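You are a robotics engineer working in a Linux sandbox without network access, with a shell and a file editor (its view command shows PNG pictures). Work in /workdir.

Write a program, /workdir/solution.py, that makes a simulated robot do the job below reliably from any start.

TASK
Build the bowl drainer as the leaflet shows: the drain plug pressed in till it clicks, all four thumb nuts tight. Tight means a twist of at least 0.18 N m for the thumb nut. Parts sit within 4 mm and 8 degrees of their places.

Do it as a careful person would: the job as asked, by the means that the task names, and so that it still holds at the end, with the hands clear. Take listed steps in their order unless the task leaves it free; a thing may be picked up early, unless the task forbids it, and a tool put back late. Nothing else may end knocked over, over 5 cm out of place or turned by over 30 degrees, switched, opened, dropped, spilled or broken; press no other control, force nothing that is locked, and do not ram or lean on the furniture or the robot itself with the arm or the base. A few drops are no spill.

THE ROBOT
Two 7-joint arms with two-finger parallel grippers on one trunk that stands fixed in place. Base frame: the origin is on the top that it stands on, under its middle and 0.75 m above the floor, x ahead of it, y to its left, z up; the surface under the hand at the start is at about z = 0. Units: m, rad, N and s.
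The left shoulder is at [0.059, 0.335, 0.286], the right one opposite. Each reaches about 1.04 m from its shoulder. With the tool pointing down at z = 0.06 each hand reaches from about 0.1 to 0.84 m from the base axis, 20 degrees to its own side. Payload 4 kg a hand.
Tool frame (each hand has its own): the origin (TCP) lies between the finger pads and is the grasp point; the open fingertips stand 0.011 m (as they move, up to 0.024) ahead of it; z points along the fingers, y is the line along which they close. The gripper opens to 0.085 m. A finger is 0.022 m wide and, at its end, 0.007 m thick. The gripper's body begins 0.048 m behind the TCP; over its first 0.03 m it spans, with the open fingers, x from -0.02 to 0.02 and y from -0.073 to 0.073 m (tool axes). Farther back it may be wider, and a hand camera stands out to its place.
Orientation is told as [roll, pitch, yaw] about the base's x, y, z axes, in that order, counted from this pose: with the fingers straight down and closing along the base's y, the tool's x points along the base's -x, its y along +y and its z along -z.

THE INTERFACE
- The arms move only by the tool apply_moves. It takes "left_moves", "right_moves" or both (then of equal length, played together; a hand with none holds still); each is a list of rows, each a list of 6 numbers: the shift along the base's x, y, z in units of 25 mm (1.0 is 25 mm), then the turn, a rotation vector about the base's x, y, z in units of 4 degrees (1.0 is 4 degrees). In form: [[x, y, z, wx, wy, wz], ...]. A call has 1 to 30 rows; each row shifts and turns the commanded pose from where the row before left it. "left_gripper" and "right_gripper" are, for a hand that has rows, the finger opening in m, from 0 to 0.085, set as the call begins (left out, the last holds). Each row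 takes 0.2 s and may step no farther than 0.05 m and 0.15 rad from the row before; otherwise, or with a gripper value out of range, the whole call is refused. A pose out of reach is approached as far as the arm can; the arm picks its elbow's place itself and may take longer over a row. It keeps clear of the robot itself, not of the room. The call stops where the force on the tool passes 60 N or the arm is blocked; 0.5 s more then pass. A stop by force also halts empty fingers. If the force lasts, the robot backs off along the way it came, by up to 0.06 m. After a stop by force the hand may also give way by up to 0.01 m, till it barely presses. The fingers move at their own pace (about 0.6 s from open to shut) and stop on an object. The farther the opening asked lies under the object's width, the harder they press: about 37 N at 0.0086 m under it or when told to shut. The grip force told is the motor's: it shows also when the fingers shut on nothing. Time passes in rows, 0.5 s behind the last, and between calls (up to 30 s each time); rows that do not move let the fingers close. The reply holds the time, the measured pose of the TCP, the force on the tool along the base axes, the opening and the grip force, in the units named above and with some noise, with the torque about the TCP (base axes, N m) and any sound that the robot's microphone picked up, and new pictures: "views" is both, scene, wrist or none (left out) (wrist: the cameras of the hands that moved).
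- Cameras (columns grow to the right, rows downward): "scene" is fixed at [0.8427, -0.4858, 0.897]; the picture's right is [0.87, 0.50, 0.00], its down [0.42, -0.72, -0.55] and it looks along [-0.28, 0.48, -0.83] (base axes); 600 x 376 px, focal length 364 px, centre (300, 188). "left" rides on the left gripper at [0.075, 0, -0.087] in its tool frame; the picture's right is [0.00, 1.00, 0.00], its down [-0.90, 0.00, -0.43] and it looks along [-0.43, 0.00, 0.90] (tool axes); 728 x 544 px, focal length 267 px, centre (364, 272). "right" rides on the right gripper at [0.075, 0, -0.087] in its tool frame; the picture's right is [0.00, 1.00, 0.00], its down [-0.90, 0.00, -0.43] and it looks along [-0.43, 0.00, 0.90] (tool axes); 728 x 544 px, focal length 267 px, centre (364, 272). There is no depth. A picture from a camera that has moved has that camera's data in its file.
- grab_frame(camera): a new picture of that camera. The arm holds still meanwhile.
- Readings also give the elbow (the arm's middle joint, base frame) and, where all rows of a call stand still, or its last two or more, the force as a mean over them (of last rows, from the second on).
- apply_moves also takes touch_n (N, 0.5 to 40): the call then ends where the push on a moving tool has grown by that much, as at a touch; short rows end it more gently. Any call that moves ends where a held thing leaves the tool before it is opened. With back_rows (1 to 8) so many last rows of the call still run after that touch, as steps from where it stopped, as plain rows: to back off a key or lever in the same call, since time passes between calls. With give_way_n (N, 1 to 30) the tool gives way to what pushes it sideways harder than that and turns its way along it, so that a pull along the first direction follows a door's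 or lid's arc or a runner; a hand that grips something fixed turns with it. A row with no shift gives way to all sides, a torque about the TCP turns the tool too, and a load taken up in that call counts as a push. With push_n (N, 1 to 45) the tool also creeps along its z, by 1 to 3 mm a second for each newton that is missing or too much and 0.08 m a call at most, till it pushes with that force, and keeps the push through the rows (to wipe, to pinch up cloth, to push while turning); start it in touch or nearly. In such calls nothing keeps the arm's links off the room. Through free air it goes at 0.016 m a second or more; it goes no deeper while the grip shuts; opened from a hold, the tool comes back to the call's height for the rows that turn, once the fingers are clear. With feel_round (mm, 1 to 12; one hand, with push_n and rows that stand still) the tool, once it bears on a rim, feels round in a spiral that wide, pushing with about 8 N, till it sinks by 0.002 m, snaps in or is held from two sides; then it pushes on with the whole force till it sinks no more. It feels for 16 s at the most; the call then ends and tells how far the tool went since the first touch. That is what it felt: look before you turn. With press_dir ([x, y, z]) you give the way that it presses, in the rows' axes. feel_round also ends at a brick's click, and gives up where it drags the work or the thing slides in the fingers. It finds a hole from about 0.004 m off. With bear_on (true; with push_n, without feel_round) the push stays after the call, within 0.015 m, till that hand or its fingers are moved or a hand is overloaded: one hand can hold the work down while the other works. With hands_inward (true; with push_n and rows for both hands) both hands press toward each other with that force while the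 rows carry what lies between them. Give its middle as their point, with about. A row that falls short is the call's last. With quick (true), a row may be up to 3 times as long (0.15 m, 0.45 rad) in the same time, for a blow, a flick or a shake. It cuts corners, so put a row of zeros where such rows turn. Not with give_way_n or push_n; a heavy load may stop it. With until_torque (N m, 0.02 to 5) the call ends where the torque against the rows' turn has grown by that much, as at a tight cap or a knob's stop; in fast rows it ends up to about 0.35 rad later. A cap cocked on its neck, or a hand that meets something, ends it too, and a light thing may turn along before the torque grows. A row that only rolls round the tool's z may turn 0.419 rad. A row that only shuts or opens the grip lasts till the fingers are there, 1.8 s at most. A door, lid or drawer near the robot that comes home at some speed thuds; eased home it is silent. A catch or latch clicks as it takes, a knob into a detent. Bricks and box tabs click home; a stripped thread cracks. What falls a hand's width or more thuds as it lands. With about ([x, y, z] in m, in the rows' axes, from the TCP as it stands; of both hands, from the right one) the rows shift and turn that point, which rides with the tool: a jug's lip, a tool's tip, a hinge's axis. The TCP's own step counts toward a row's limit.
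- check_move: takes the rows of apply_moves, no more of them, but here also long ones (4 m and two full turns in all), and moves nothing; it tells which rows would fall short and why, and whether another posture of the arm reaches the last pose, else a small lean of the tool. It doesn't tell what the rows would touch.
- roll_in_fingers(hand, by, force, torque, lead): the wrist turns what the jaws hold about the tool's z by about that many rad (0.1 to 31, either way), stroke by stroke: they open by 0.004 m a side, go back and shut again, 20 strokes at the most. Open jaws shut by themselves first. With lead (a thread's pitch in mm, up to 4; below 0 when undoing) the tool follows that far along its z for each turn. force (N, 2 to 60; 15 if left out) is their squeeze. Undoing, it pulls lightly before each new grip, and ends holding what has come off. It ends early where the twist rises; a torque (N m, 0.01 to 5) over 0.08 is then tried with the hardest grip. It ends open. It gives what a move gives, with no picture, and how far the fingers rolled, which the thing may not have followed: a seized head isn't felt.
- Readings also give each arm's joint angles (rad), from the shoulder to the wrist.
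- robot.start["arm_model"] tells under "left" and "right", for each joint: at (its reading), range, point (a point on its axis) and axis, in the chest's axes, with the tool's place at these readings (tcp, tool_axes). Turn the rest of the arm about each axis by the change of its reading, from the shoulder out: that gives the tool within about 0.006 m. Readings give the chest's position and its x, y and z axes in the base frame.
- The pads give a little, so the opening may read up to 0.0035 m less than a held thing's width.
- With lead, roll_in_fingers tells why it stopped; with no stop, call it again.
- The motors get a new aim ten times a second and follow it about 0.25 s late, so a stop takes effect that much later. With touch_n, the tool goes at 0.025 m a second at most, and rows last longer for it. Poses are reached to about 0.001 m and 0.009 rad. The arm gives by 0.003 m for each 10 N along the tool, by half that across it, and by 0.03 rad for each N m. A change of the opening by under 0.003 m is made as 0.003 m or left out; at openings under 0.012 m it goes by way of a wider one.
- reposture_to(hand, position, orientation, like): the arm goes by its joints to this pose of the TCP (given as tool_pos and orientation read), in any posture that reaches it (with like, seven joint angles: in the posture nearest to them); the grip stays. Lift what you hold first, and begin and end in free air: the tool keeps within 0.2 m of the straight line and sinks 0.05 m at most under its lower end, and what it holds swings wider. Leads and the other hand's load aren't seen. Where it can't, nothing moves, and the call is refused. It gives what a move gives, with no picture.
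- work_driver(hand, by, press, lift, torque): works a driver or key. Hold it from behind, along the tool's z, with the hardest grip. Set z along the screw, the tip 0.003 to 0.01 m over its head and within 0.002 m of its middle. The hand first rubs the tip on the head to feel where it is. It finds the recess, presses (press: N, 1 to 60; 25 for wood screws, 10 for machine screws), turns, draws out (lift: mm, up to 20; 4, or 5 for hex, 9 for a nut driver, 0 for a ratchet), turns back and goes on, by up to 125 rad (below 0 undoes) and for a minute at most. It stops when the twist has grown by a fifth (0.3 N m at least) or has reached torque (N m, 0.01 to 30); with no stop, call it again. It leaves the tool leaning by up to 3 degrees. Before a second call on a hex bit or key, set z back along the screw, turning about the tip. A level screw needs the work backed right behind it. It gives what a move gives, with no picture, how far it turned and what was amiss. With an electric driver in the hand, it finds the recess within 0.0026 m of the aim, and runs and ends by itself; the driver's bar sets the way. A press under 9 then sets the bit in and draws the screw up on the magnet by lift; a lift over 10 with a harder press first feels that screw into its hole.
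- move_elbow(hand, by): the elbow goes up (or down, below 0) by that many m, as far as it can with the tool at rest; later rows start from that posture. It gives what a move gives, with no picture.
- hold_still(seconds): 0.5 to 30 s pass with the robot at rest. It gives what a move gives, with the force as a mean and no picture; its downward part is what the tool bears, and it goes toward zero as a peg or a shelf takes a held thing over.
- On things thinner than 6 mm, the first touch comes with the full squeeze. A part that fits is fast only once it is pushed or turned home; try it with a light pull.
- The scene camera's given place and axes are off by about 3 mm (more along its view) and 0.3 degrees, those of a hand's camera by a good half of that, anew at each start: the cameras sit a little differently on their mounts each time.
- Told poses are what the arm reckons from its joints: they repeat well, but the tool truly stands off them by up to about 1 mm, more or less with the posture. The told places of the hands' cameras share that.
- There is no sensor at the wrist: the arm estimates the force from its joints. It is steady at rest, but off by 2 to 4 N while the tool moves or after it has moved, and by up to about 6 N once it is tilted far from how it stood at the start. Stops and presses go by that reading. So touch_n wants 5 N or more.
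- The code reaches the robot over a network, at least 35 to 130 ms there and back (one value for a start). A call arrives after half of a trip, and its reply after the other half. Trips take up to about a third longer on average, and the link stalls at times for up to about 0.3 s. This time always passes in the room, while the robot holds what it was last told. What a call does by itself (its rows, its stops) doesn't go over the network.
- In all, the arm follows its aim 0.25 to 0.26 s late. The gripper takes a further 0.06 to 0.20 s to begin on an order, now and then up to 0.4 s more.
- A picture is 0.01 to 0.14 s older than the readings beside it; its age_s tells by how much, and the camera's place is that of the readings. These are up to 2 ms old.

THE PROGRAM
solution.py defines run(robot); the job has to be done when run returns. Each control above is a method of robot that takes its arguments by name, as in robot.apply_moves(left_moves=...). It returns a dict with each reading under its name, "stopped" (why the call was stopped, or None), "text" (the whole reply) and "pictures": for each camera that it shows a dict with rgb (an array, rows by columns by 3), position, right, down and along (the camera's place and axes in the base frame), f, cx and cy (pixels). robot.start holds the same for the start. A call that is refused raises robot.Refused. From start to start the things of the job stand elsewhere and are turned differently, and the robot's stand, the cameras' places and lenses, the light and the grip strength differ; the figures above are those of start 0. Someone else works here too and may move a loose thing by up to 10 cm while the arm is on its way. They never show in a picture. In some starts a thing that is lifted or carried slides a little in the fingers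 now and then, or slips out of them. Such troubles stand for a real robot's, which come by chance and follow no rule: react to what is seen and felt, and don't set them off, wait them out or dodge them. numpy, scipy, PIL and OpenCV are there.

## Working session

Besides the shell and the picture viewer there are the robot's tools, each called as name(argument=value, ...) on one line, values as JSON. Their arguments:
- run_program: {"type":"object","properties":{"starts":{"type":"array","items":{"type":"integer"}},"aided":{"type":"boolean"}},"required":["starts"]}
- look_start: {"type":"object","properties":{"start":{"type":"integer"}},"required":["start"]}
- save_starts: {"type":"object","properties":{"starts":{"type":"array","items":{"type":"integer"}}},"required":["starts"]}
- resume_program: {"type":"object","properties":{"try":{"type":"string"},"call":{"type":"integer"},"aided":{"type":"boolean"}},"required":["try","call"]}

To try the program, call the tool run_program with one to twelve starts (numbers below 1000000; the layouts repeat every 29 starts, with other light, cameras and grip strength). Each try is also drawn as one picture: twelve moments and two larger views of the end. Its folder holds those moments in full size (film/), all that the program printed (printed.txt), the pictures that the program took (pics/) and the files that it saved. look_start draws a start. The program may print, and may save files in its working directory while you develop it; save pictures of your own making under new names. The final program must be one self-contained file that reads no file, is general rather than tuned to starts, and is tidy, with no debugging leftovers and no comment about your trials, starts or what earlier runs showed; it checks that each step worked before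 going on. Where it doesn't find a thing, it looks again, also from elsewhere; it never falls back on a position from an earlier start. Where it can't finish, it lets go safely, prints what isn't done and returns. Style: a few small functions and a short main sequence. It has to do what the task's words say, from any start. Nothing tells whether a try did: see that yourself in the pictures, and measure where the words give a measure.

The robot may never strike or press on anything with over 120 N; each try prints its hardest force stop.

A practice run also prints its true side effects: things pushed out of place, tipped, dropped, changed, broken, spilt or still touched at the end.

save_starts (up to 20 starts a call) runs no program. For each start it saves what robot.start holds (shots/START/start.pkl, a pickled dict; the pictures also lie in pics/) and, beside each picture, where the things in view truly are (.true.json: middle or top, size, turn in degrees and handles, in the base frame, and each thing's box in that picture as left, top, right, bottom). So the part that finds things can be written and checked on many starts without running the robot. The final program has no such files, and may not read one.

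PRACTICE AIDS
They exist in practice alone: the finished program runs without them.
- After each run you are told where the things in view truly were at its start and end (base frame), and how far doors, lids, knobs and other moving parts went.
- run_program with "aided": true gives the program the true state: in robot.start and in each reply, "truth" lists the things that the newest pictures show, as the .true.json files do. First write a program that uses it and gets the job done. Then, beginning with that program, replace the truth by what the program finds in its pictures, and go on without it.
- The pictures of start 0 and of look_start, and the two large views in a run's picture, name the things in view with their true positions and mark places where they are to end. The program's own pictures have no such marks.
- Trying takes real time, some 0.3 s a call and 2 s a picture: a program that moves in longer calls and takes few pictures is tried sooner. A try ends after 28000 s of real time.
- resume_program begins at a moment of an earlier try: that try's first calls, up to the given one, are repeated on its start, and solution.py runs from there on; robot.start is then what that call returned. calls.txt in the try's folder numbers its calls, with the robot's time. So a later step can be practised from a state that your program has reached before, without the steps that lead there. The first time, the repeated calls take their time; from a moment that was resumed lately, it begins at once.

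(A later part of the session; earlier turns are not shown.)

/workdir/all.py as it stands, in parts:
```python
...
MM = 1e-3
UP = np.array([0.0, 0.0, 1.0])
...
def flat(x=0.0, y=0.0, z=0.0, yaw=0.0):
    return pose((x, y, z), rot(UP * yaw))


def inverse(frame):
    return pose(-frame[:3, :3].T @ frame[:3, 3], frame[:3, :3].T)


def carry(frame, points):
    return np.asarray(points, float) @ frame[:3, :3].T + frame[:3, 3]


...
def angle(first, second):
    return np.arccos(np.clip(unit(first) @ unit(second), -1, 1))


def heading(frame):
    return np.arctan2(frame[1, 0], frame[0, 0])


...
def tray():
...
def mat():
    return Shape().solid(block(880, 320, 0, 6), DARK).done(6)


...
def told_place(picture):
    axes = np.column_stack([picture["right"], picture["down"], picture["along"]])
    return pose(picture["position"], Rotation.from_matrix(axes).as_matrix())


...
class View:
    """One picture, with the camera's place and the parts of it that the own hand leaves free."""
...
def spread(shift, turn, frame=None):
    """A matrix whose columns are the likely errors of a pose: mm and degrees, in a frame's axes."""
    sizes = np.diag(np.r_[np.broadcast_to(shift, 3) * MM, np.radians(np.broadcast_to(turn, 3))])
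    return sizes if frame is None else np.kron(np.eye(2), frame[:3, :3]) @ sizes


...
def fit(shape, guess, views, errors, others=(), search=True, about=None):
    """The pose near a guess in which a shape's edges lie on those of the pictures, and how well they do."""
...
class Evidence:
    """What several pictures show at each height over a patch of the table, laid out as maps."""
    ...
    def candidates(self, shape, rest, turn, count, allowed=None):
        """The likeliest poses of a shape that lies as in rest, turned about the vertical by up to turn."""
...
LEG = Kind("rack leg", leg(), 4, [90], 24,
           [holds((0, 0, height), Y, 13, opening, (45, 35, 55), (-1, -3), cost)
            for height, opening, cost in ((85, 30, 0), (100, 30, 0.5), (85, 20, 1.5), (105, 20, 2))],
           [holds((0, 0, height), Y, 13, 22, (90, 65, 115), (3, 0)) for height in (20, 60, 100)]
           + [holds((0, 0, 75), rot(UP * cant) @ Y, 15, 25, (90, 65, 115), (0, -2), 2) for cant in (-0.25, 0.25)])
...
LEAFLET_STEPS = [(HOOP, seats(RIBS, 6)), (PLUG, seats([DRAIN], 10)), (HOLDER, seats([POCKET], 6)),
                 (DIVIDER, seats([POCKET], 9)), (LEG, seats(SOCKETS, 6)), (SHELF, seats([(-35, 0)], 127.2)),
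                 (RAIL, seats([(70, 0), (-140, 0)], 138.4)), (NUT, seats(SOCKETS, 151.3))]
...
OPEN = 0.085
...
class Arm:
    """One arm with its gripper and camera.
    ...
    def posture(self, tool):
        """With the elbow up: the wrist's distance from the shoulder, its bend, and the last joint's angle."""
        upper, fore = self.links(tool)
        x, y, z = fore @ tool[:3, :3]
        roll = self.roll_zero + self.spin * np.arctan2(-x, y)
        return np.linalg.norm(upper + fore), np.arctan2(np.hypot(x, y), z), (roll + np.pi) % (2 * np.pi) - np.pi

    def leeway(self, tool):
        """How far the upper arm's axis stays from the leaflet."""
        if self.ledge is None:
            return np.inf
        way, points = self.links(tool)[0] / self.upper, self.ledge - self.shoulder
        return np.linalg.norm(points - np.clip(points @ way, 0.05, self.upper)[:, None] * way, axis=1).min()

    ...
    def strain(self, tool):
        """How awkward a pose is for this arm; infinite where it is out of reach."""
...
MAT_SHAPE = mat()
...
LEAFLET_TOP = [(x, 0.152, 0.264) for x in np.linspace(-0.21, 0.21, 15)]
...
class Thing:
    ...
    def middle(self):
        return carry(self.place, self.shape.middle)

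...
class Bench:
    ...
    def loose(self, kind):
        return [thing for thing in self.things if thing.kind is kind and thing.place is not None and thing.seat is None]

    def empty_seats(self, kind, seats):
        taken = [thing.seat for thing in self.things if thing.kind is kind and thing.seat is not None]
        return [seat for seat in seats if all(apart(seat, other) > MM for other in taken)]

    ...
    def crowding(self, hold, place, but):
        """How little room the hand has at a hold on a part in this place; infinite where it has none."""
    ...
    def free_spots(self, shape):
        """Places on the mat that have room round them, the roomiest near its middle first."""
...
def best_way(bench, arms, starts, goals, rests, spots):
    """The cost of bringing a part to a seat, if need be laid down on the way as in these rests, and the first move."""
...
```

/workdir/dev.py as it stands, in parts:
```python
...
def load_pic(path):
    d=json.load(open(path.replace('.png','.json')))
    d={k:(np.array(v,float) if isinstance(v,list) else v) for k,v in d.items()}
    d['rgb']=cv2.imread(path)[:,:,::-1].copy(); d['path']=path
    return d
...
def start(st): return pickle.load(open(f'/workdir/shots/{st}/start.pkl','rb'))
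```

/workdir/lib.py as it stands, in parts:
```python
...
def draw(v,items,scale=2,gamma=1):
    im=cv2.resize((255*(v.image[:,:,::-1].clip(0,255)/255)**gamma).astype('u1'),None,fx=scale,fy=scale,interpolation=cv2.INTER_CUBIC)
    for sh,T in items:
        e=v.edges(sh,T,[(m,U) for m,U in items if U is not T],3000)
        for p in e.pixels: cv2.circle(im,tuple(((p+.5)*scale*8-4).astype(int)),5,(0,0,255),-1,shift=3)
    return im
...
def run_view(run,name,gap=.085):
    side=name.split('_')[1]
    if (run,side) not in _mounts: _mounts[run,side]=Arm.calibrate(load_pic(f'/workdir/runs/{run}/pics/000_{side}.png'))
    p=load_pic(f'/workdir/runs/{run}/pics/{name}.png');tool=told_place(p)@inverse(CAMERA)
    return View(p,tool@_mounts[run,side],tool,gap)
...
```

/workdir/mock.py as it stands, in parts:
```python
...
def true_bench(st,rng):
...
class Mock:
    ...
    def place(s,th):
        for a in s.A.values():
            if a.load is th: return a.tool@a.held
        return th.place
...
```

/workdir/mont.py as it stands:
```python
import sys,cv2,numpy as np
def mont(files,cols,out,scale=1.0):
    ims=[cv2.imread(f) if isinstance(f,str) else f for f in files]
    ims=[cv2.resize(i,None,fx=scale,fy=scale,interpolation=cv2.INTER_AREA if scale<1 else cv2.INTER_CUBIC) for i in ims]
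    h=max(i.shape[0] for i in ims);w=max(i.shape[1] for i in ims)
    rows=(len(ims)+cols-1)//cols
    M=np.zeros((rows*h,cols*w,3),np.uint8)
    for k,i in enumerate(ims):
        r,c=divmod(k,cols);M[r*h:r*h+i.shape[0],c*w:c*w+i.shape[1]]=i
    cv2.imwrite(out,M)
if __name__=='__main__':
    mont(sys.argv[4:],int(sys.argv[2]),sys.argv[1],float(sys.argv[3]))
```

View /workdir/runs/011_start1163/film.png

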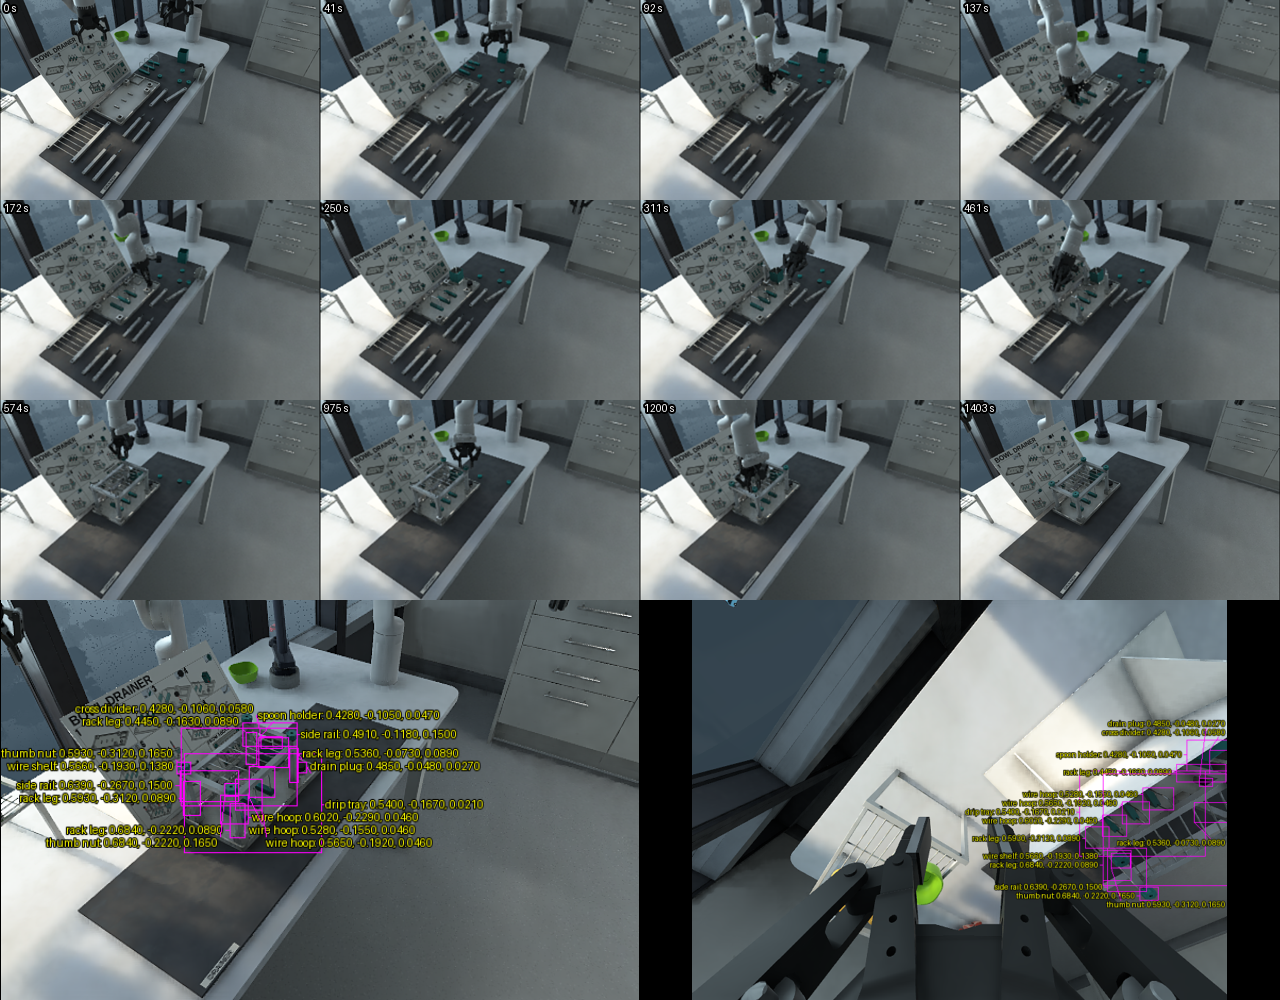

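```bash
cd /workdir; cat > t32.py <<'EOF'
from mock import *
import lib
lib.log=lambda *a:None
def check(st,margin):
    m=Mock.__new__(Mock);B=true_bench(st,np.random.default_rng(st));S=start(st)
    class R: start=S
    arms=[Arm(R,d) for d in('left','right')]
    for a in arms: a.gap=OPEN;a.ledge=carry(B.leaflet,LEAFLET_TOP)+UP*margin;a.tool=a.parking
    out=[]
    for kind,seats in LEAFLET_STEPS:
        while B.empty_seats(kind,seats):
            starts=[(t,t.place) for t in B.loose(kind)];goals=[(s,B.tray.place@s) for s in B.empty_seats(kind,seats)]
            cost,mv=best_way(B,arms,starts,goals,[kind.rests[0],kind.halfway],B.free_spots(kind.shape)[:8])
            if mv is None or cost>7.5: out.append((kind.name,round(float(cost),1),None if mv is None else ('relay' if mv.seat is None else 'direct'),(starts[0][0].middle[:2]/MM).round().tolist()))
            th=starts[0][0] if mv is None else mv.thing;seat=goals[0][0] if mv is None or mv.seat is None else mv.seat
            th.seat=seat;th.place=B.tray.place@seat
    print(st,margin,out,flush=True)
for st in map(int,sys.argv[2:]): check(st,float(sys.argv[1]))
EOF
time (python3 t32.py 0.012 $(seq 0 2 28) > v/m_a.txt 2>&1 & python3 t32.py 0.012 $(seq 1 2 28) > v/m_b.txt 2>&1; wait); cat v/m_a.txt v/m_b.txt | sort -n | cut -c1-300
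```

```text
0 0.012 []
1 0.012 []
2 0.012 []
3 0.012 []
4 0.012 []
5 0.012 [('rack leg', 8.3, 'direct', [622.0, -383.0]), ('thumb nut', 8.8, 'relay', [689.0, 21.0])]
6 0.012 [('drain plug', 8.2, 'relay', [709.0, 157.0]), ('thumb nut', 9.9, 'relay', [491.0, 455.0])]
7 0.012 [('side rail', 8.7, 'relay', [685.0, 123.0])]
8 0.012 [('rack leg', inf, None, [887.0, -291.0])]
9 0.012 []
10 0.012 [('thumb nut', 12.4, 'relay', [696.0, 287.0])]
11 0.012 [('rack leg', 9.5, 'relay', [592.0, -78.0])]
12 0.012 [('rack leg', inf, None, [887.0, -291.0])]
13 0.012 [('rack leg', 7.7, 'direct', [544.0, -178.0])]
14 0.012 [('side rail', 8.2, 'relay', [595.0, -57.0])]
15 0.012 [('rack leg', inf, None, [887.0, -291.0])]
16 0.012 [('rack leg', inf, None, [887.0, -291.0])]
17 0.012 [('drain plug', 12.0, 'relay', [260.0, 207.0])]
18 0.012 [('drain plug', 11.4, 'relay', [706.0, 410.0])]
19 0.012 []
20 0.012 []
21 0.012 [('rack leg', 8.7, 'direct', [592.0, -78.0])]
22 0.012 []
23 0.012 []
24 0.012 []
25 0.012 [('rack leg', inf, None, [887.0, -291.0])]
26 0.012 [('rack leg', 9.1, 'relay', [524.0, -337.0])]
27 0.012 []
28 0.012 [('rack leg', inf, None, [887.0, -291.0])]
real	6m3.101s
user	11m44.827s
sys	0m1.026s
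```

```bash
cd /workdir; grep -E "^   (found|leaflet|mat)" runs/011_start1163/printed.txt | cut -c1-100; cat > t33.py <<'EOF'
from mock import *
for st in (3,8,12,15,16,25,28):
    B=true_bench(st,np.random.default_rng(st));S=start(st)
    class R: start=S
    a=Arm(R,'right');a.ledge=carry(B.leaflet,LEAFLET_TOP)
    print(st,'mat',(B.mat[:2,3]/MM).round(),round(np.degrees(heading(B.mat))),'leaflet',((inverse(B.mat)@B.leaflet)[:2,3]/MM).round(),round(np.degrees(heading(inverse(B.mat)@B.leaflet))),'sh',(a.shoulder/MM).round())
    for th in B.loose(LEG):
        if th.middle[0]>.85:
            print('   leg',(th.middle/MM).round(),th.place[:3,2].round(2))
            res=[]
            for k,hold in enumerate(LEG.all_holds):
                for tw in LEG.twins:
                    tool=th.place@tw@hold.tool
                    if tool[2,2]<-.4: res.append((round(a.leeway(tool)/MM),round(a.posture(tool)[0]/MM),round(float(a.strain(tool)),1),k<len(LEG.holds),round(hold.tool[2,3]/MM),round(np.degrees(angle(tool[:3,2],-UP))),round(float(B.crowding(hold,th.place@tw,[th])),1)))
            print('    ',sorted(set(res),reverse=True)[:8])
EOF
python3 t33.py
```

```text
   leaflet [-124.8  179.5] 3.0
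   mat [509.6 -53.7   0. ] 134.9
   found drip tray [ 539.  -168.2   20.6] 
   found wire shelf [ 723.8 -392.7   12.4] 
   found spoon holder [299.4 187.2  40.5] 
   found wire hoop [326.7 -19.7  39.8] 
   found wire hoop [362.  -54.9  39.8] 
   found wire hoop [291.4  15.5  39.8] 
   found rack leg [ 855.6 -329.9   11.5] 
   found rack leg [ 887.9 -290.8   11.1] 
   found rack leg [ 756.7 -131.6   11.9] 
   found rack leg [ 722.5 -165.5   11.9] 
   found side rail [582.6 -25.5  12.5] 
   found side rail [582.8  60.8  12.2] 
   found thumb nut [424.4  18.6  13.9] 
   found thumb nut [509.8 152.2  13.6] 
   found thumb nut [405.1 152.1  13.6] 
   found thumb nut [489.2 109.1  13.6] 
   found cross divider [487.8 221.5  44.6] 
   found drain plug [388.8 270.4  15.9] 
3 mat [ 581. -126.] 135 leaflet [-26. 181.] 0 sh [  65. -327.  286.]
   leg [ 852. -326.   13.] [-0.8  0.6  0. ]
     [(120, 633, 0.5, False, 86, 29, inf), (119, 634, 0.5, False, 85, 29, inf), (107, 634, 0.1, True, 121, 35, 0.0), (106, 638, 0.1, True, 115, 35, 0.9), (106, 637, 0.1, True, 116, 35, 0.0), (106, 635, 0.1, True, 120, 35, 0.9), (104, 646, 0.1, True, 101, 35, 0.0), (103, 647, 0.1, True, 100, 35, 0.9)]
   leg [ 887. -291.   13.] [-0.8  0.6  0. ]
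     [(102, 670, 0.5, False, 86, 29, inf), (102, 670, 0.4, False, 86, 29, inf), (101, 671, 0.5, False, 85, 29, inf), (101, 671, 0.4, False, 85, 29, inf), (88, 677, 1.9, True, 120, 35, 0.9), (88, 677, 1.8, True, 120, 35, 0.9), (88, 677, 1.7, True, 121, 35, 0.0), (87, 680, 2.1, True, 115, 35, 0.9)]
8 mat [ 581. -126.] 135 leaflet [-26. 195.] 0 sh [  56. -333.  286.]
   leg [ 852. -326.   13.] [-0.8  0.7  0. ]
     [(113, 644, 0.1, False, 85, 29, inf), (113, 643, 0.1, False, 86, 29, inf), (100, 648, 0.1, True, 121, 35, 0.0), (99, 650, 0.1, True, 116, 35, 0.0), (99, 648, 0.1, True, 120, 35, 0.9), (98, 651, 0.1, True, 115, 35, 0.9), (97, 623, 0.1, True, 124, 45, 8.2), (97, 623, 0.1, True, 124, 45, 1.1)]
   leg [ 887. -291.   13.] [-0.8  0.7  0. ]
     [(95, 681, 0.9, False, 86, 29, inf), (95, 681, 0.8, False, 86, 29, inf), (94, 682, 1.0, False, 85, 29, inf), (79, 691, 3.8, True, 120, 35, 0.9), (79, 690, 3.7, True, 121, 35, 0.0), (79, 668, 3.1, True, 123, 45, inf), (79, 668, 2.9, True, 124, 45, 5.3), (79, 668, 2.9, True, 124, 45, 1.1)]
12 mat [ 581. -126.] 135 leaflet [-56. 199.] -3 sh [  65. -328.  286.]
   leg [ 852. -326.   13.] [-0.7  0.7  0. ]
     [(114, 634, 0.4, False, 86, 29, inf), (114, 634, 0.3, False, 86, 29, inf), (113, 635, 0.4, False, 85, 29, inf), (113, 635, 0.3, False, 85, 29, inf), (101, 641, 0.1, True, 120, 35, 0.9), (101, 640, 0.1, True, 121, 35, 0.0), (100, 644, 0.1, True, 115, 35, 0.9), (100, 643, 0.1, True, 116, 35, 0.0)]
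   leg [ 887. -291.   13.] [-0.7  0.7  0. ]
     [(97, 673, 0.5, False, 85, 29, inf), (97, 672, 0.5, False, 86, 29, inf), (82, 683, 3.0, True, 121, 35, 0.0), (82, 661, 2.4, True, 124, 45, 5.3), (82, 661, 2.4, True, 124, 45, 1.1), (81, 686, 3.3, True, 116, 35, 0.0), (81, 684, 3.1, True, 120, 35, 0.9), (81, 664, 2.6, True, 119, 45, 5.3)]
15 mat [ 581. -126.] 135 leaflet [-40. 202.] 0 sh [  63. -335.  286.]
   leg [ 852. -326.   13.] [-0.8  0.7  0. ]
     [(109, 637, 0.4, False, 85, 29, inf), (109, 637, 0.3, False, 85, 29, inf), (109, 636, 0.4, False, 86, 29, inf), (109, 636, 0.3, False, 86, 29, inf), (97, 641, 0.1, True, 121, 35, 0.8), (96, 644, 0.1, True, 116, 35, 4.1), (96, 642, 0.1, True, 120, 35, 2.9), (95, 645, 0.1, True, 115, 35, 5.0)]
   leg [ 887. -291.   13.] [-0.8  0.7  0. ]
     [(94, 674, 0.8, False, 86, 29, inf), (93, 675, 1.0, False, 85, 29, inf), (93, 675, 0.9, False, 85, 29, inf), (79, 661, 2.8, True, 124, 45, 5.3), (79, 661, 2.8, True, 124, 45, 1.1), (78, 684, 3.8, True, 120, 35, 0.9), (78, 684, 3.6, True, 121, 35, 0.0), (78, 664, 3.0, True, 119, 45, 5.3)]
16 mat [ 581. -126.] 135 leaflet [-85. 195.] 0 sh [  56. -334.  286.]
   leg [ 852. -326.   13.] [-0.7  0.7  0. ]
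     [(113, 643, 0.1, False, 86, 29, inf), (112, 644, 0.1, False, 85, 29, inf), (100, 651, 0.1, True, 120, 35, 0.9), (100, 650, 0.1, True, 121, 35, 0.0), (99, 653, 0.1, True, 116, 35, 0.0), (99, 627, 0.1, True, 124, 45, 3.0), (99, 627, 0.1, True, 124, 45, 1.1), (98, 654, 0.1, True, 115, 35, 0.9)]
   leg [ 887. -291.   13.] [-0.7  0.7  0. ]
     [(94, 681, 1.0, False, 86, 29, inf), (94, 681, 0.9, False, 86, 29, inf), (93, 682, 1.2, False, 85, 29, inf), (93, 682, 1.1, False, 85, 29, inf), (82, 671, 2.6, True, 124, 45, 5.3), (82, 671, 2.6, True, 124, 45, 1.1), (81, 672, 2.8, True, 123, 45, inf), (80, 674, 3.1, True, 118, 45, inf)]
25 mat [ 581. -126.] 135 leaflet [-45. 193.] 3 sh [  56. -334.  286.]
   leg [ 852. -326.   13.] [-0.8  0.7  0. ]
     [(110, 643, 0.2, False, 86, 29, inf), (110, 643, 0.1, False, 86, 29, inf), (109, 643, 0.2, False, 85, 29, inf), (109, 643, 0.1, False, 85, 29, inf), (96, 647, 0.1, True, 121, 35, 0.0), (95, 650, 0.1, True, 116, 35, 0.0), (95, 648, 0.1, True, 120, 35, 0.9), (94, 651, 0.2, True, 115, 35, 0.9)]
   leg [ 887. -291.   13.] [-0.8  0.7  0. ]
     [(92, 681, 1.4, False, 86, 29, inf), (92, 681, 1.3, False, 86, 29, inf), (91, 681, 1.5, False, 85, 29, inf), (76, 691, 4.3, True, 120, 35, 0.9), (76, 690, 4.2, True, 121, 35, 0.0), (76, 670, 3.7, True, 119, 45, 1.1), (76, 670, 3.6, True, 119, 45, 5.3), (76, 668, 3.5, True, 123, 45, inf)]
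28 mat [ 581. -126.] 135 leaflet [-26. 187.] 0 sh [  64. -334.  286.]
   leg [ 852. -326.   13.] [-0.7  0.7  0. ]
     [(116, 636, 0.3, False, 85, 29, inf), (116, 635, 0.3, False, 86, 29, inf), (102, 643, 0.1, True, 121, 35, 0.0), (102, 643, 0.1, True, 120, 35, 0.9), (101, 646, 0.1, True, 115, 35, 2.9), (101, 645, 0.1, True, 116, 35, 0.7), (99, 655, 0.1, True, 100, 35, 2.9), (99, 655, 0.1, True, 100, 35, 0.9)]
   leg [ 887. -291.   13.] [-0.7  0.7  0. ]
     [(99, 674, 0.6, False, 86, 29, inf), (99, 674, 0.5, False, 86, 29, inf), (98, 674, 0.6, False, 85, 29, inf), (98, 674, 0.5, False, 85, 29, inf), (83, 685, 3.0, True, 121, 35, 0.0), (83, 685, 2.9, True, 121, 35, 0.0), (82, 688, 3.3, True, 116, 35, 0.0), (82, 688, 3.2, True, 116, 35, 0.0)]
```

```bash
cd /workdir; ls runs/011_start1163/pics | head -8; for r in runs/01[01]_* runs/009_* runs/008_*; do echo $r; grep -E "^   (found drip|leaflet|mat)" $r/printed.txt | cut -c1-80 | tr '\n' ' '; echo; done; sed -n 1,200p lib.py | head -70; grep -n "def mat" -A8 src/c_parts.py
```

```text
000_left.json
000_left.png
000_right.json
000_right.png
000_scene.json
000_scene.png
011_right.json
011_right.png
runs/010_start35
   leaflet [-15.  214.8] -3.0    mat [522.2   0.3   0. ] 90.0    found drip tray [462.   -0.   20.5]  
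runs/010_start49
   leaflet [123.5 212.6] 9.0    mat [524.4 -58.    0. ] 90.2    found drip tray [464.4 -58.5  20.8]  
runs/011_start1163
   leaflet [-124.8  179.5] 3.0    mat [509.6 -53.7   0. ] 134.9    found drip tray [ 539.  -168.2   20.6]  
runs/011_start2083
   leaflet [ 69.9 203.7] 3.0    mat [511.6 -55.3   0. ] 134.9    found drip tray [468.4 -98.2  20.5]  
runs/009_start0
   leaflet [ 24.7 231.9] 9.0    mat [522.8  -0.    0. ] 90.0    found drip tray [462.4   0.4  21.1] err [0.4 0.4 0.1] tilt 0/0 
runs/009_start4
   leaflet [105. 193.] -0.0    mat [511.1 -54.6   0. ] 135.0    found drip tray [468.2 -97.8  20.5] err [ 0.2  0.2 -0.5] tilt 0/0 
runs/008_start14
   leaflet [-79.  219.5] -9.0    mat [ 582.6 -126.1    0. ] 134.9    found drip tray [ 539.8 -168.5   21.3] err [ 0.8 -0.5  0.3] tilt 0/0 
runs/008_start7
   leaflet [ -9.9 226.4] 9.0    mat [521.9  -0.2   0. ] 90.0    found drip tray [461.7   0.1  21.2] err [-0.3  0.1  0.2] tilt 0/0 
import os,sys
os.environ['OMP_NUM_THREADS']='1';os.environ['OPENBLAS_NUM_THREADS']='1'
import glob
exec(compile(''.join(open(f).read() for f in sorted(glob.glob('/workdir/src/[a-z]_*.py'))),'/workdir/all.py','exec'))
open('/workdir/all.py','w').write(''.join(open(f).read() for f in sorted(glob.glob('/workdir/src/[a-z]_*.py'))))
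cv2.setNumThreads(1)
from dev import *
from mont import mont
def draw(v,items,scale=2,gamma=1):
    im=cv2.resize((255*(v.image[:,:,::-1].clip(0,255)/255)**gamma).astype('u1'),None,fx=scale,fy=scale,interpolation=cv2.INTER_CUBIC)
    for sh,T in items:
        e=v.edges(sh,T,[(m,U) for m,U in items if U is not T],3000)
        for p in e.pixels: cv2.circle(im,tuple(((p+.5)*scale*8-4).astype(int)),5,(0,0,255),-1,shift=3)
    return im
def start_views(st):
    S=start(st);V=[View(S['pictures']['scene'],told_place(S['pictures']['scene']))]
    M=finger_marks();M.middle=CAMERA[:3,3]
    for side in('left','right'):
        p=S['pictures'][side];tool=pose(S[side+'_tool_pos'],told_place(p)[:3,:3]@CAMERA[:3,:3].T)
        P,q=fit(M,np.eye(4),[View(p,CAMERA)],spread(2.5,.15))
        V.append(View(p,tool@inverse(P)@CAMERA,tool,S[side+'_finger_gap']))
    return V
def log(*a): print(*a)
_mounts={}
def run_view(run,name,gap=.085):
    side=name.split('_')[1]
    if (run,side) not in _mounts: _mounts[run,side]=Arm.calibrate(load_pic(f'/workdir/runs/{run}/pics/000_{side}.png'))
    p=load_pic(f'/workdir/runs/{run}/pics/{name}.png');tool=told_place(p)@inverse(CAMERA)
    return View(p,tool@_mounts[run,side],tool,gap)
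def zoom(v,items,point,r=55,scale=5,gamma=.55):
    im=draw(v,items,scale,gamma);x,y=(v.project(np.array(point))[0]*scale).astype(int);R=r*scale
    return cv2.copyMakeBorder(im,R,R,R,R,cv2.BORDER_CONSTANT)[y:y+2*R,x:x+2*R]
import re
def call_pics(run):
    files=sorted(f[:-4] for f in os.listdir(f'/workdir/runs/{run}/pics') if f.endswith('.png') and not f.startswith('000'))
    calls=[int(l[1:].split()[0]) for l in open(f'/workdir/runs/{run}/printed.txt') if l.startswith('#') and "'views'" in l]
    return dict(zip(calls,files))
108:def mat():
109-    return Shape().solid(block(880, 320, 0, 6), DARK).done(6)
110-
```

```bash
cd /workdir; cat src/e_find.py src/d_view.py
```

```text
# ---------------------------------------------------------------- finding things

class Evidence:
    """What several pictures show at each height over a patch of the table, laid out as maps."""

    def __init__(self, views, known, frame, size, cell=2 * MM):
        self.views = [(view, view.without(known, view.gain)) for view in views]
        self.frame, self.cell, self.levels = frame, cell, {}
        self.counts = np.round(np.array(size) / cell).astype(int)
        self.corner = -np.array(size) / 2

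    def level(self, height):
        """Maps at a height (mm): edges facing eight ways, then teal and bright."""
        if height not in self.levels:
            maps, weights = np.zeros((10, *self.counts[::-1]), np.float32), 0.15
            grid = np.array([[self.cell, 0, self.corner[0]], [0, self.cell, self.corner[1]], [0, 0, height * MM], [0, 0, 1]])
            for view, unknown in self.views:
                lens = np.array([[view.focal, 0, view.centre[0]], [0, view.focal, view.centre[1]], [0, 0, 1]])
                warp = lens @ (view.back @ self.frame)[:3] @ grid
                depth = warp[2] @ np.stack(np.broadcast_arrays(*np.ogrid[:self.counts[1], :self.counts[0]][::-1], 1), 1)
                image, free = (cv2.warpPerspective(source, warp, tuple(self.counts), flags=cv2.WARP_INVERSE_MAP | cv2.INTER_LINEAR)
                               for source in (view.image, unknown))
                weight = (free * (depth > 0.03) / (0.5 + (depth / 0.4) ** 2)).astype(np.float32)
                maps += weight * self.features(image, view.gain)
                weights = weights + weight
            self.levels[height] = (maps / weights * 255).astype(np.uint8)
        return self.levels[height]

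    @staticmethod
    def features(image, gain):
        grey = image @ np.float32([0.45, 0.35, 0.2])
        dx, dy = (cv2.Sobel(grey, cv2.CV_32F, *way) / (4 * (2 + 0.035 * grey)) for way in ((1, 0), (0, 1)))
        power = dx * dx + dy * dy + 1e-6
        strength = 1 / (power + (2.0 / gain) ** 2) / power ** 2
        maps = []
        for way in np.arange(8) * np.pi / 8:
            across = (np.float32(np.cos(way)) * dx + np.float32(np.sin(way)) * dy) ** 2
            maps.append(across * across * across * strength)
        ratio = (grey + 3) / (cv2.blur(grey, (25, 25)) + 3)
        return np.array(maps + [tealness(image), np.clip(ratio * 2 - 1.2, 0, 1)])

    def candidates(self, shape, rest, turn, count, allowed=None):
        """The likeliest poses of a shape that lies as in rest, turned about the vertical by up to turn."""
        points, ways, tops, colours = template(shape, rest)
        step = min(np.radians(15), 2.2 * self.cell / np.linalg.norm(points[:, :2], axis=1).max())
        margin = int(np.abs(points[:, :2]).max() * 1.5 / self.cell) + 2
        heights = (np.round(np.r_[points[:, 2], tops[:, 2]] / (4 * MM)) * 4 + 2).astype(int)
        padded = {h: np.pad(self.level(h), ((0, 0), (margin, margin), (margin, margin))) for h in set(heights)}
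        best, best_yaw = np.zeros(self.counts[::-1], np.uint16), np.zeros(self.counts[::-1], np.float32)
        for yaw in np.linspace(0, turn, int(np.ceil(turn / step)), endpoint=False):
            cells = np.round(carry(flat(yaw=yaw), np.vstack([points, tops]))[:, :2] / self.cell).astype(int) + margin
            layers = np.r_[np.round((ways + yaw) / (np.pi / 8)).astype(int) % 8, 8 + colours]
            score = np.zeros_like(best)
            for (x, y), height, layer in zip(cells, heights, layers):
                score += padded[height][layer, y:y + best.shape[0], x:x + best.shape[1]]
            best_yaw[score > best] = yaw
            best = np.maximum(best, score)
        if allowed:
            rows, columns = np.indices(best.shape)
            best *= allowed(carry(self.frame, np.dstack([self.corner + np.dstack([columns, rows]) * self.cell, 0 * rows])))
        rows, columns = np.nonzero(best == cv2.dilate(best, np.ones((9, 9), np.uint8)))
        order = np.argsort(-best[rows, columns].astype(int))[:count]
        return [(best[y, x] / 255 / len(heights),
                 self.frame @ flat(*(self.corner + np.array([x, y]) * self.cell), 0, best_yaw[y, x]) @ rest)
                for y, x in zip(rows[order], columns[order])]


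def template(shape, rest, count=48):
    """A shape from above: edge points with the ways they face, and points on its top with their colours."""
    eye = carry(inverse(rest), UP * 10)
    left, right = (shape.left @ rest[2, :3]), (shape.right @ rest[2, :3])
    along = shape.along @ rest[:3, :3].T
    good = (np.maximum(left, right) > 0.1) & ((np.minimum(left, right) < 0.1) | shape.sharp) & (np.abs(along[:, 2]) < 0.8)
    good &= ~shape.hides(shape.points, eye) & (shape.colour != STEEL)
    shares = np.cumsum(shape.worth * good)
    chosen = np.searchsorted(shares, (np.arange(count) + 0.5) / count * shares[-1])
    points = carry(rest, shape.points[chosen])
    inside = shape.points[chosen] - 2.5 * MM * np.where((left < right)[chosen, None], shape.left[chosen], shape.right[chosen])
    colour = shape.solids[0][2]
    painted = np.flatnonzero((shape.colour[chosen] == colour) & (colour != DARK) & (shape.clearance(inside) < 0.5 * MM))[::2]
    ways = np.arctan2(along[chosen, 1], along[chosen, 0]) + np.pi / 2
    return points, ways, carry(rest, inside[painted]), np.full(len(painted), int(colour == LIGHT))


# ---------------------------------------------------------------- seeing

CAMERA = pose((0.0751, 0, -0.0873), np.array([[0, -0.90251, -0.43067], [1, 0, 0], [0, -0.43067, 0.90251]]))
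SWELL = 0.5  # px by which blur and glare may make an outline look wider or narrower


def told_place(picture):
    axes = np.column_stack([picture["right"], picture["down"], picture["along"]])
    return pose(picture["position"], Rotation.from_matrix(axes).as_matrix())


def tealness(colours):
    return np.clip((colours[..., 1] - colours[..., 0]) / (colours[..., 1] + 8) * 4 - 0.8, 0, 1)


class View:
    """One picture, with the camera's place and the parts of it that the own hand leaves free."""

    def __init__(self, picture, frame, tool=None, gap=None):
        self.frame, self.back, self.tool = frame, inverse(frame), tool
        self.focal, self.centre = picture["f"], np.array([picture["cx"], picture["cy"]]) - 0.5
        self.image = cv2.GaussianBlur(np.asarray(picture["rgb"], np.float32), (0, 0), 0.6)
        self.size, self.gain = np.array(self.image.shape[1::-1]), 1
        self.free = np.zeros(self.image.shape[:2], np.uint8)
        self.free[2:-2, 2:-2] = 1
        if tool is not None:
            self.free = self.without([(gripper(round(gap / MM)), tool)], 2)

    def softened(self):
        """The same view, smoother and more sensitive, so that faint edges stand out of the grain."""
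        view = copy.copy(self)
        view.image, view.gain = cv2.GaussianBlur(self.image, (0, 0), 1.1), 3
        return view

    def suited_to(self, shape):
        return self.softened if (shape.colour == DARK).all() else self

    def project(self, points):
        local = carry(self.back, points)
        depth = np.maximum(local[..., 2], 0.005)
        return local[..., :2] / depth[..., None] * self.focal + self.centre, depth

    def without(self, bodies, margin):
        """The free part of the picture, less what these placed shapes cover."""
        free = self.free.copy()
        for shape, place in bodies:
            for _, corners, _ in shape.walls:
                outline = cv2.convexHull(self.project(carry(place, corners))[0].round().astype(np.int32))
                cv2.fillConvexPoly(free, outline, 0)
                cv2.polylines(free, [outline], True, 0, 2 * margin)
        return free

    def shows(self, shape, place):
        """The share of a shape that lies in the free part of the picture."""
        return self.pick(self.free, self.project(carry(place, shape.points[::7]))[0]).mean()

    def pick(self, table, pixels):
        """The table's entries at these pixels; those outside the picture get its border's."""
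        spots = np.clip(pixels + 0.5, 0, self.size - 1).astype(np.int32)
        return table[spots[..., 1], spots[..., 0]]

    def sample(self, pixels):
        return cv2.remap(self.image, pixels.astype(np.float32), None, cv2.INTER_LINEAR, borderMode=cv2.BORDER_REPLICATE)

    def edges(self, shape, place, others=(), most=400):
        """The edge points of a shape that this picture would show."""
        eye = self.frame[:3, 3]
        own_eye = carry(inverse(place), eye)
        rays = unit(own_eye - shape.points)
        left, right = (shape.left * rays).sum(1), (shape.right * rays).sum(1)
        rim = left * right < 0
        shown = np.flatnonzero(rim | shape.sharp & (np.minimum(left, right) > 0.12))
        pixels, _ = self.project(carry(place, shape.points[shown]))
        shown = shown[self.pick(self.free, pixels) > 0]
        shown = shown[np.unique(np.linspace(0, len(shown) - 1, min(len(shown), int(1.5 * most))).astype(int))]
        shown = shown[~shape.hides(shape.points[shown], own_eye)]
        for other, where in in_the_way(others, carry(place, shape.middle), shape.radius, eye):
            back = inverse(where)
            shown = shown[~other.hides(carry(back @ place, shape.points[shown]), carry(back, eye))]
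        return Edges(self.suited_to(shape), shape, place, shown, rim[shown])


def in_the_way(bodies, middle, radius, eye):
    """Those placed shapes that may stand between a ball and the eye."""
    for shape, place in bodies:
        offset, ray = carry(place, shape.middle) - middle, eye - middle
        if np.linalg.norm(offset - np.clip(offset @ ray / (ray @ ray), 0, 1) * ray) < radius + shape.radius:
            yield shape, place


class Edges:
    """Edge points in one picture, with the way out of the shape across each."""

    def __init__(self, view, shape, place, shown, rim):
        points, along, colour = shape.points[shown], shape.along[shown], shape.colour[shown]
        outward = np.where((colour == HOLE)[:, None], np.cross(along, shape.left[shown]),
                           shape.left[shown] + shape.right[shown])
        self.view, self.colour, self.rim = view, colour, rim
        self.points = carry(place, points)
        self.pixels, self.depth = view.project(self.points)
        step = view.project(carry(place, points + along * MM))[0] - self.pixels
        out = view.project(carry(place, points + outward * 0.1 * MM))[0] - self.pixels
        self.tangent = unit(step)
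        self.normal = self.tangent[:, ::-1] * [1, -1]
        self.normal *= np.where((self.normal * out).sum(1, keepdims=True) < 0, -1, 1)
        self.weight = np.clip(np.linalg.norm(step, axis=1) * self.depth / (view.focal * MM), 0, 1)
        self.weight *= np.where(rim | (colour == HOLE), 1.0, 0.5) * shape.worth[shown]

    def slopes(self, about):
        """How far each point moves across its edge (px) with a shift, and a turn about a point."""
        frame = self.view.frame
        lean = (self.normal * (self.pixels - self.view.centre)).sum(1, keepdims=True)
        shift = (self.view.focal * self.normal @ frame[:3, :2].T - lean * frame[:3, 2]) / self.depth[:, None]
        return np.hstack([shift, np.cross(self.points - about, shift)])

    def contrast(self, reach):
        """The picture's contrast across each edge, at whole pixels from -reach to reach."""
        line = self.pixels[:, None] + np.arange(-reach - 1, reach + 2)[:, None] * self.normal[:, None]
        colours = sum(self.view.sample(line + side * self.tangent[:, None]) for side in (-1.2, 0, 1.2)) / 3
        fall = colours[:, :-2] - colours[:, 2:]
        strength = np.sqrt((fall ** 2).mean(2))
        wrong = np.where((self.colour == HOLE)[:, None], fall.sum(2) > 0,
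                         (self.rim & (self.colour == TEAL))[:, None] & (fall[..., 1] - fall[..., 0] < 0.5))
        level = (2.0 + 0.035 * cv2.blur(colours[:, 1:-1].mean(2), (4 * self.view.gain - 3, 1))) / self.view.gain
        return np.where(wrong, 0.15, 1) * strength / level * self.view.pick(self.view.free, line[:, 1:-1])

    def painted(self):
        """Whether the picture has the shape's colour just inside each point of its outline."""
        inner, outer = self.view.sample(self.pixels[:, None] + np.array([[-2.0], [2.5]]) * self.normal[:, None]).swapaxes(0, 1)
        ratio, teal = (inner.mean(1) + 4) / (outer.mean(1) + 4), tealness(inner) > 0.2
        return ~self.rim | np.select([self.colour == TEAL, self.colour == LIGHT, self.colour == DARK],
                                     [teal, (ratio > 0.5) & ~teal, (ratio < 1.2) & ~teal], True)

    def match(self, reach):
        """The offset (px) of the picture's edge that best goes with each point, and the trust in it."""
        span = int(np.ceil(2 * reach)) + 1
        contrast = self.contrast(span)
        before, here, after = contrast[:, :-2], contrast[:, 1:-1], contrast[:, 2:]
        offsets = np.arange(1 - span, span) + 0.5 * (after - before) / np.maximum(2 * here - before - after, 1e-6)
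        trust = np.where((here >= before) & (here > after), here ** 2 / (here ** 2 + 1.5 ** 2), 0)
        trust *= np.exp(-0.5 * (offsets / reach) ** 2)
        best = np.arange(len(trust)), trust.argmax(1)
        return np.where(trust[best] > 0, offsets[best], 0), trust[best]


def nudged(place, change, about):
    return shifted(turned(place, change[3:], about), change[:3])


def spread(shift, turn, frame=None):
    """A matrix whose columns are the likely errors of a pose: mm and degrees, in a frame's axes."""
    sizes = np.diag(np.r_[np.broadcast_to(shift, 3) * MM, np.radians(np.broadcast_to(turn, 3))])
    return sizes if frame is None else np.kron(np.eye(2), frame[:3, :3]) @ sizes


def best_change(sets, about, errors, rng):
    """Searches the changes of a pose, in units of its likely errors, for the best lie on the pictures' edges."""
    slopes = np.vstack([edges.slopes(about) for edges in sets]) @ errors
    weight = np.concatenate([edges.weight for edges in sets]).astype(np.float32)
    reach = int(np.clip(3 * np.median(np.linalg.norm(slopes, axis=1)), 4, 40))
    contrast = np.vstack([edges.contrast(reach) for edges in sets])
    worth = (contrast ** 2 / (contrast ** 2 + 2.5 ** 2)).astype(np.float32)
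    worth = np.pad(worth, ((0, 0), (1, 1)), constant_values=worth.mean())
    rows = np.arange(len(worth)) * worth.shape[1]
    tries = rng.normal(size=(1200, 6))
    for size in (0.4, 0.2, 0.1, 0.05, 0):
        table = cv2.GaussianBlur(worth, (0, 1), max(0.3, size * reach / 6), borderType=cv2.BORDER_REPLICATE).ravel()
        spots = np.clip((tries @ slopes.T).astype(np.float32) + (reach + 1.5), 0, 2 * reach + 2).astype(np.int32)
        score = table[spots + rows] @ weight / weight.sum() - 0.002 * (tries ** 2).sum(1)
        best = tries[np.argsort(-score)[:20]]
        tries = np.vstack([best, np.repeat(best, 20, 0) + size * rng.normal(size=(400, 6))])
    return best[0]


def quality_of(fitted):
    return fitted[1]


def fit(shape, guess, views, errors, others=(), search=True, about=None):
    """The pose near a guess in which a shape's edges lie on those of the pictures, and how well they do."""
    place, total, rng, quality = guess, np.zeros(6), np.random.default_rng(0), 0.0
    about = carry(guess, shape.middle) if about is None else about
    for reach in [0, 0][:2 * search] + [2.0, 1.5, 1.2, 1.0]:
        most = (500 if reach else 250) // len(views) + 30
        sets = [edges for edges in (view.edges(shape, place, others, most) for view in views) if len(edges.rim)]
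        if sum(len(edges.rim) for edges in sets) < 12:
            return place, 0.0
        if reach:
            slopes = np.vstack([np.c_[edges.slopes(about) @ errors, SWELL * edges.rim] for edges in sets])
            weight = np.concatenate([edges.weight for edges in sets])
            offsets, trust = np.hstack([edges.match(reach) for edges in sets])
            quality = trust * np.concatenate([edges.painted() for edges in sets]) @ weight / weight.sum()
            weighted = slopes.T * trust * weight * min(1.0, 100 / weight.sum()) * 2
            total += np.linalg.solve(weighted @ slopes + np.eye(7), weighted @ offsets - np.r_[total, 0])[:6]
        else:
            size = 0.35 if total.any() else 1.0
            total += size * best_change(sets, about, errors * size, rng)
        place = nudged(guess, errors @ total, about)
    return place, quality
```

```bash
cd /workdir; cat > t34.py <<'EOF'
from lib import *
run='011_start1163'
names=sorted(f[:-4] for f in os.listdir(f'runs/{run}/pics') if f.endswith('.png'))[:11]
print(names)
p=load_pic(f'runs/{run}/pics/000_scene.png');far=[View(p,told_place(p))]+[run_view(run,n) for n in('000_left','000_right')]
near=[run_view(run,n) for n in names[3:]]
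wrong=flat(.5096,-.0537,0,np.radians(134.9));right=flat(.5826,-.1261,0,np.radians(134.9))
ims=[cv2.resize(draw(v,[(MAT_SHAPE,wrong)],1,.7),(520,380)) for v in far+near[:3]+near[-3:]]
cv2.imwrite('v/a.png',np.vstack([np.hstack(ims[k:k+3]) for k in(0,3,6)]))
g=Evidence(far, [], flat(0.55), (0.9, 1.2), 4 * MM).candidates(MAT_SHAPE, np.eye(4), np.pi, 6)
for s,G in g:
    P,q=fit(MAT_SHAPE,G,far,spread((8,8,0),(0,0,1)));print(round(s,3),(G[:2,3]/MM).round(),(P[:2,3]/MM).round(),round(q,3))
for G in(wrong,right):
    for V in(far,near,far+near): P,q=fit(MAT_SHAPE,G,V,spread((3,3,0),(0,0,.4)));print((P[:2,3]/MM).round(),round(q,3))
EOF
python3 t34.py
```

```text
['000_left', '000_right', '000_scene', '011_right', '013_right', '016_right', '018_right', '021_right', '024_right', '026_right', '029_right']
0.413 [ 584. -128.] [ 581. -125.] 0.512
0.361 [512. -56.] [513. -57.] 0.465
0.35 [480. -24.] [479. -23.] 0.485
0.346 [ 672. -220.] [ 669. -214.] 0.427
0.333 [384.  68.] [390.  66.] 0.461
0.333 [448.   8.] [449.   8.] 0.487
[512. -56.] 0.488
[509. -53.] 0.357
[510. -54.] 0.382
[ 581. -126.] 0.475
[ 581. -126.] 0.479
[ 581. -126.] 0.486
```

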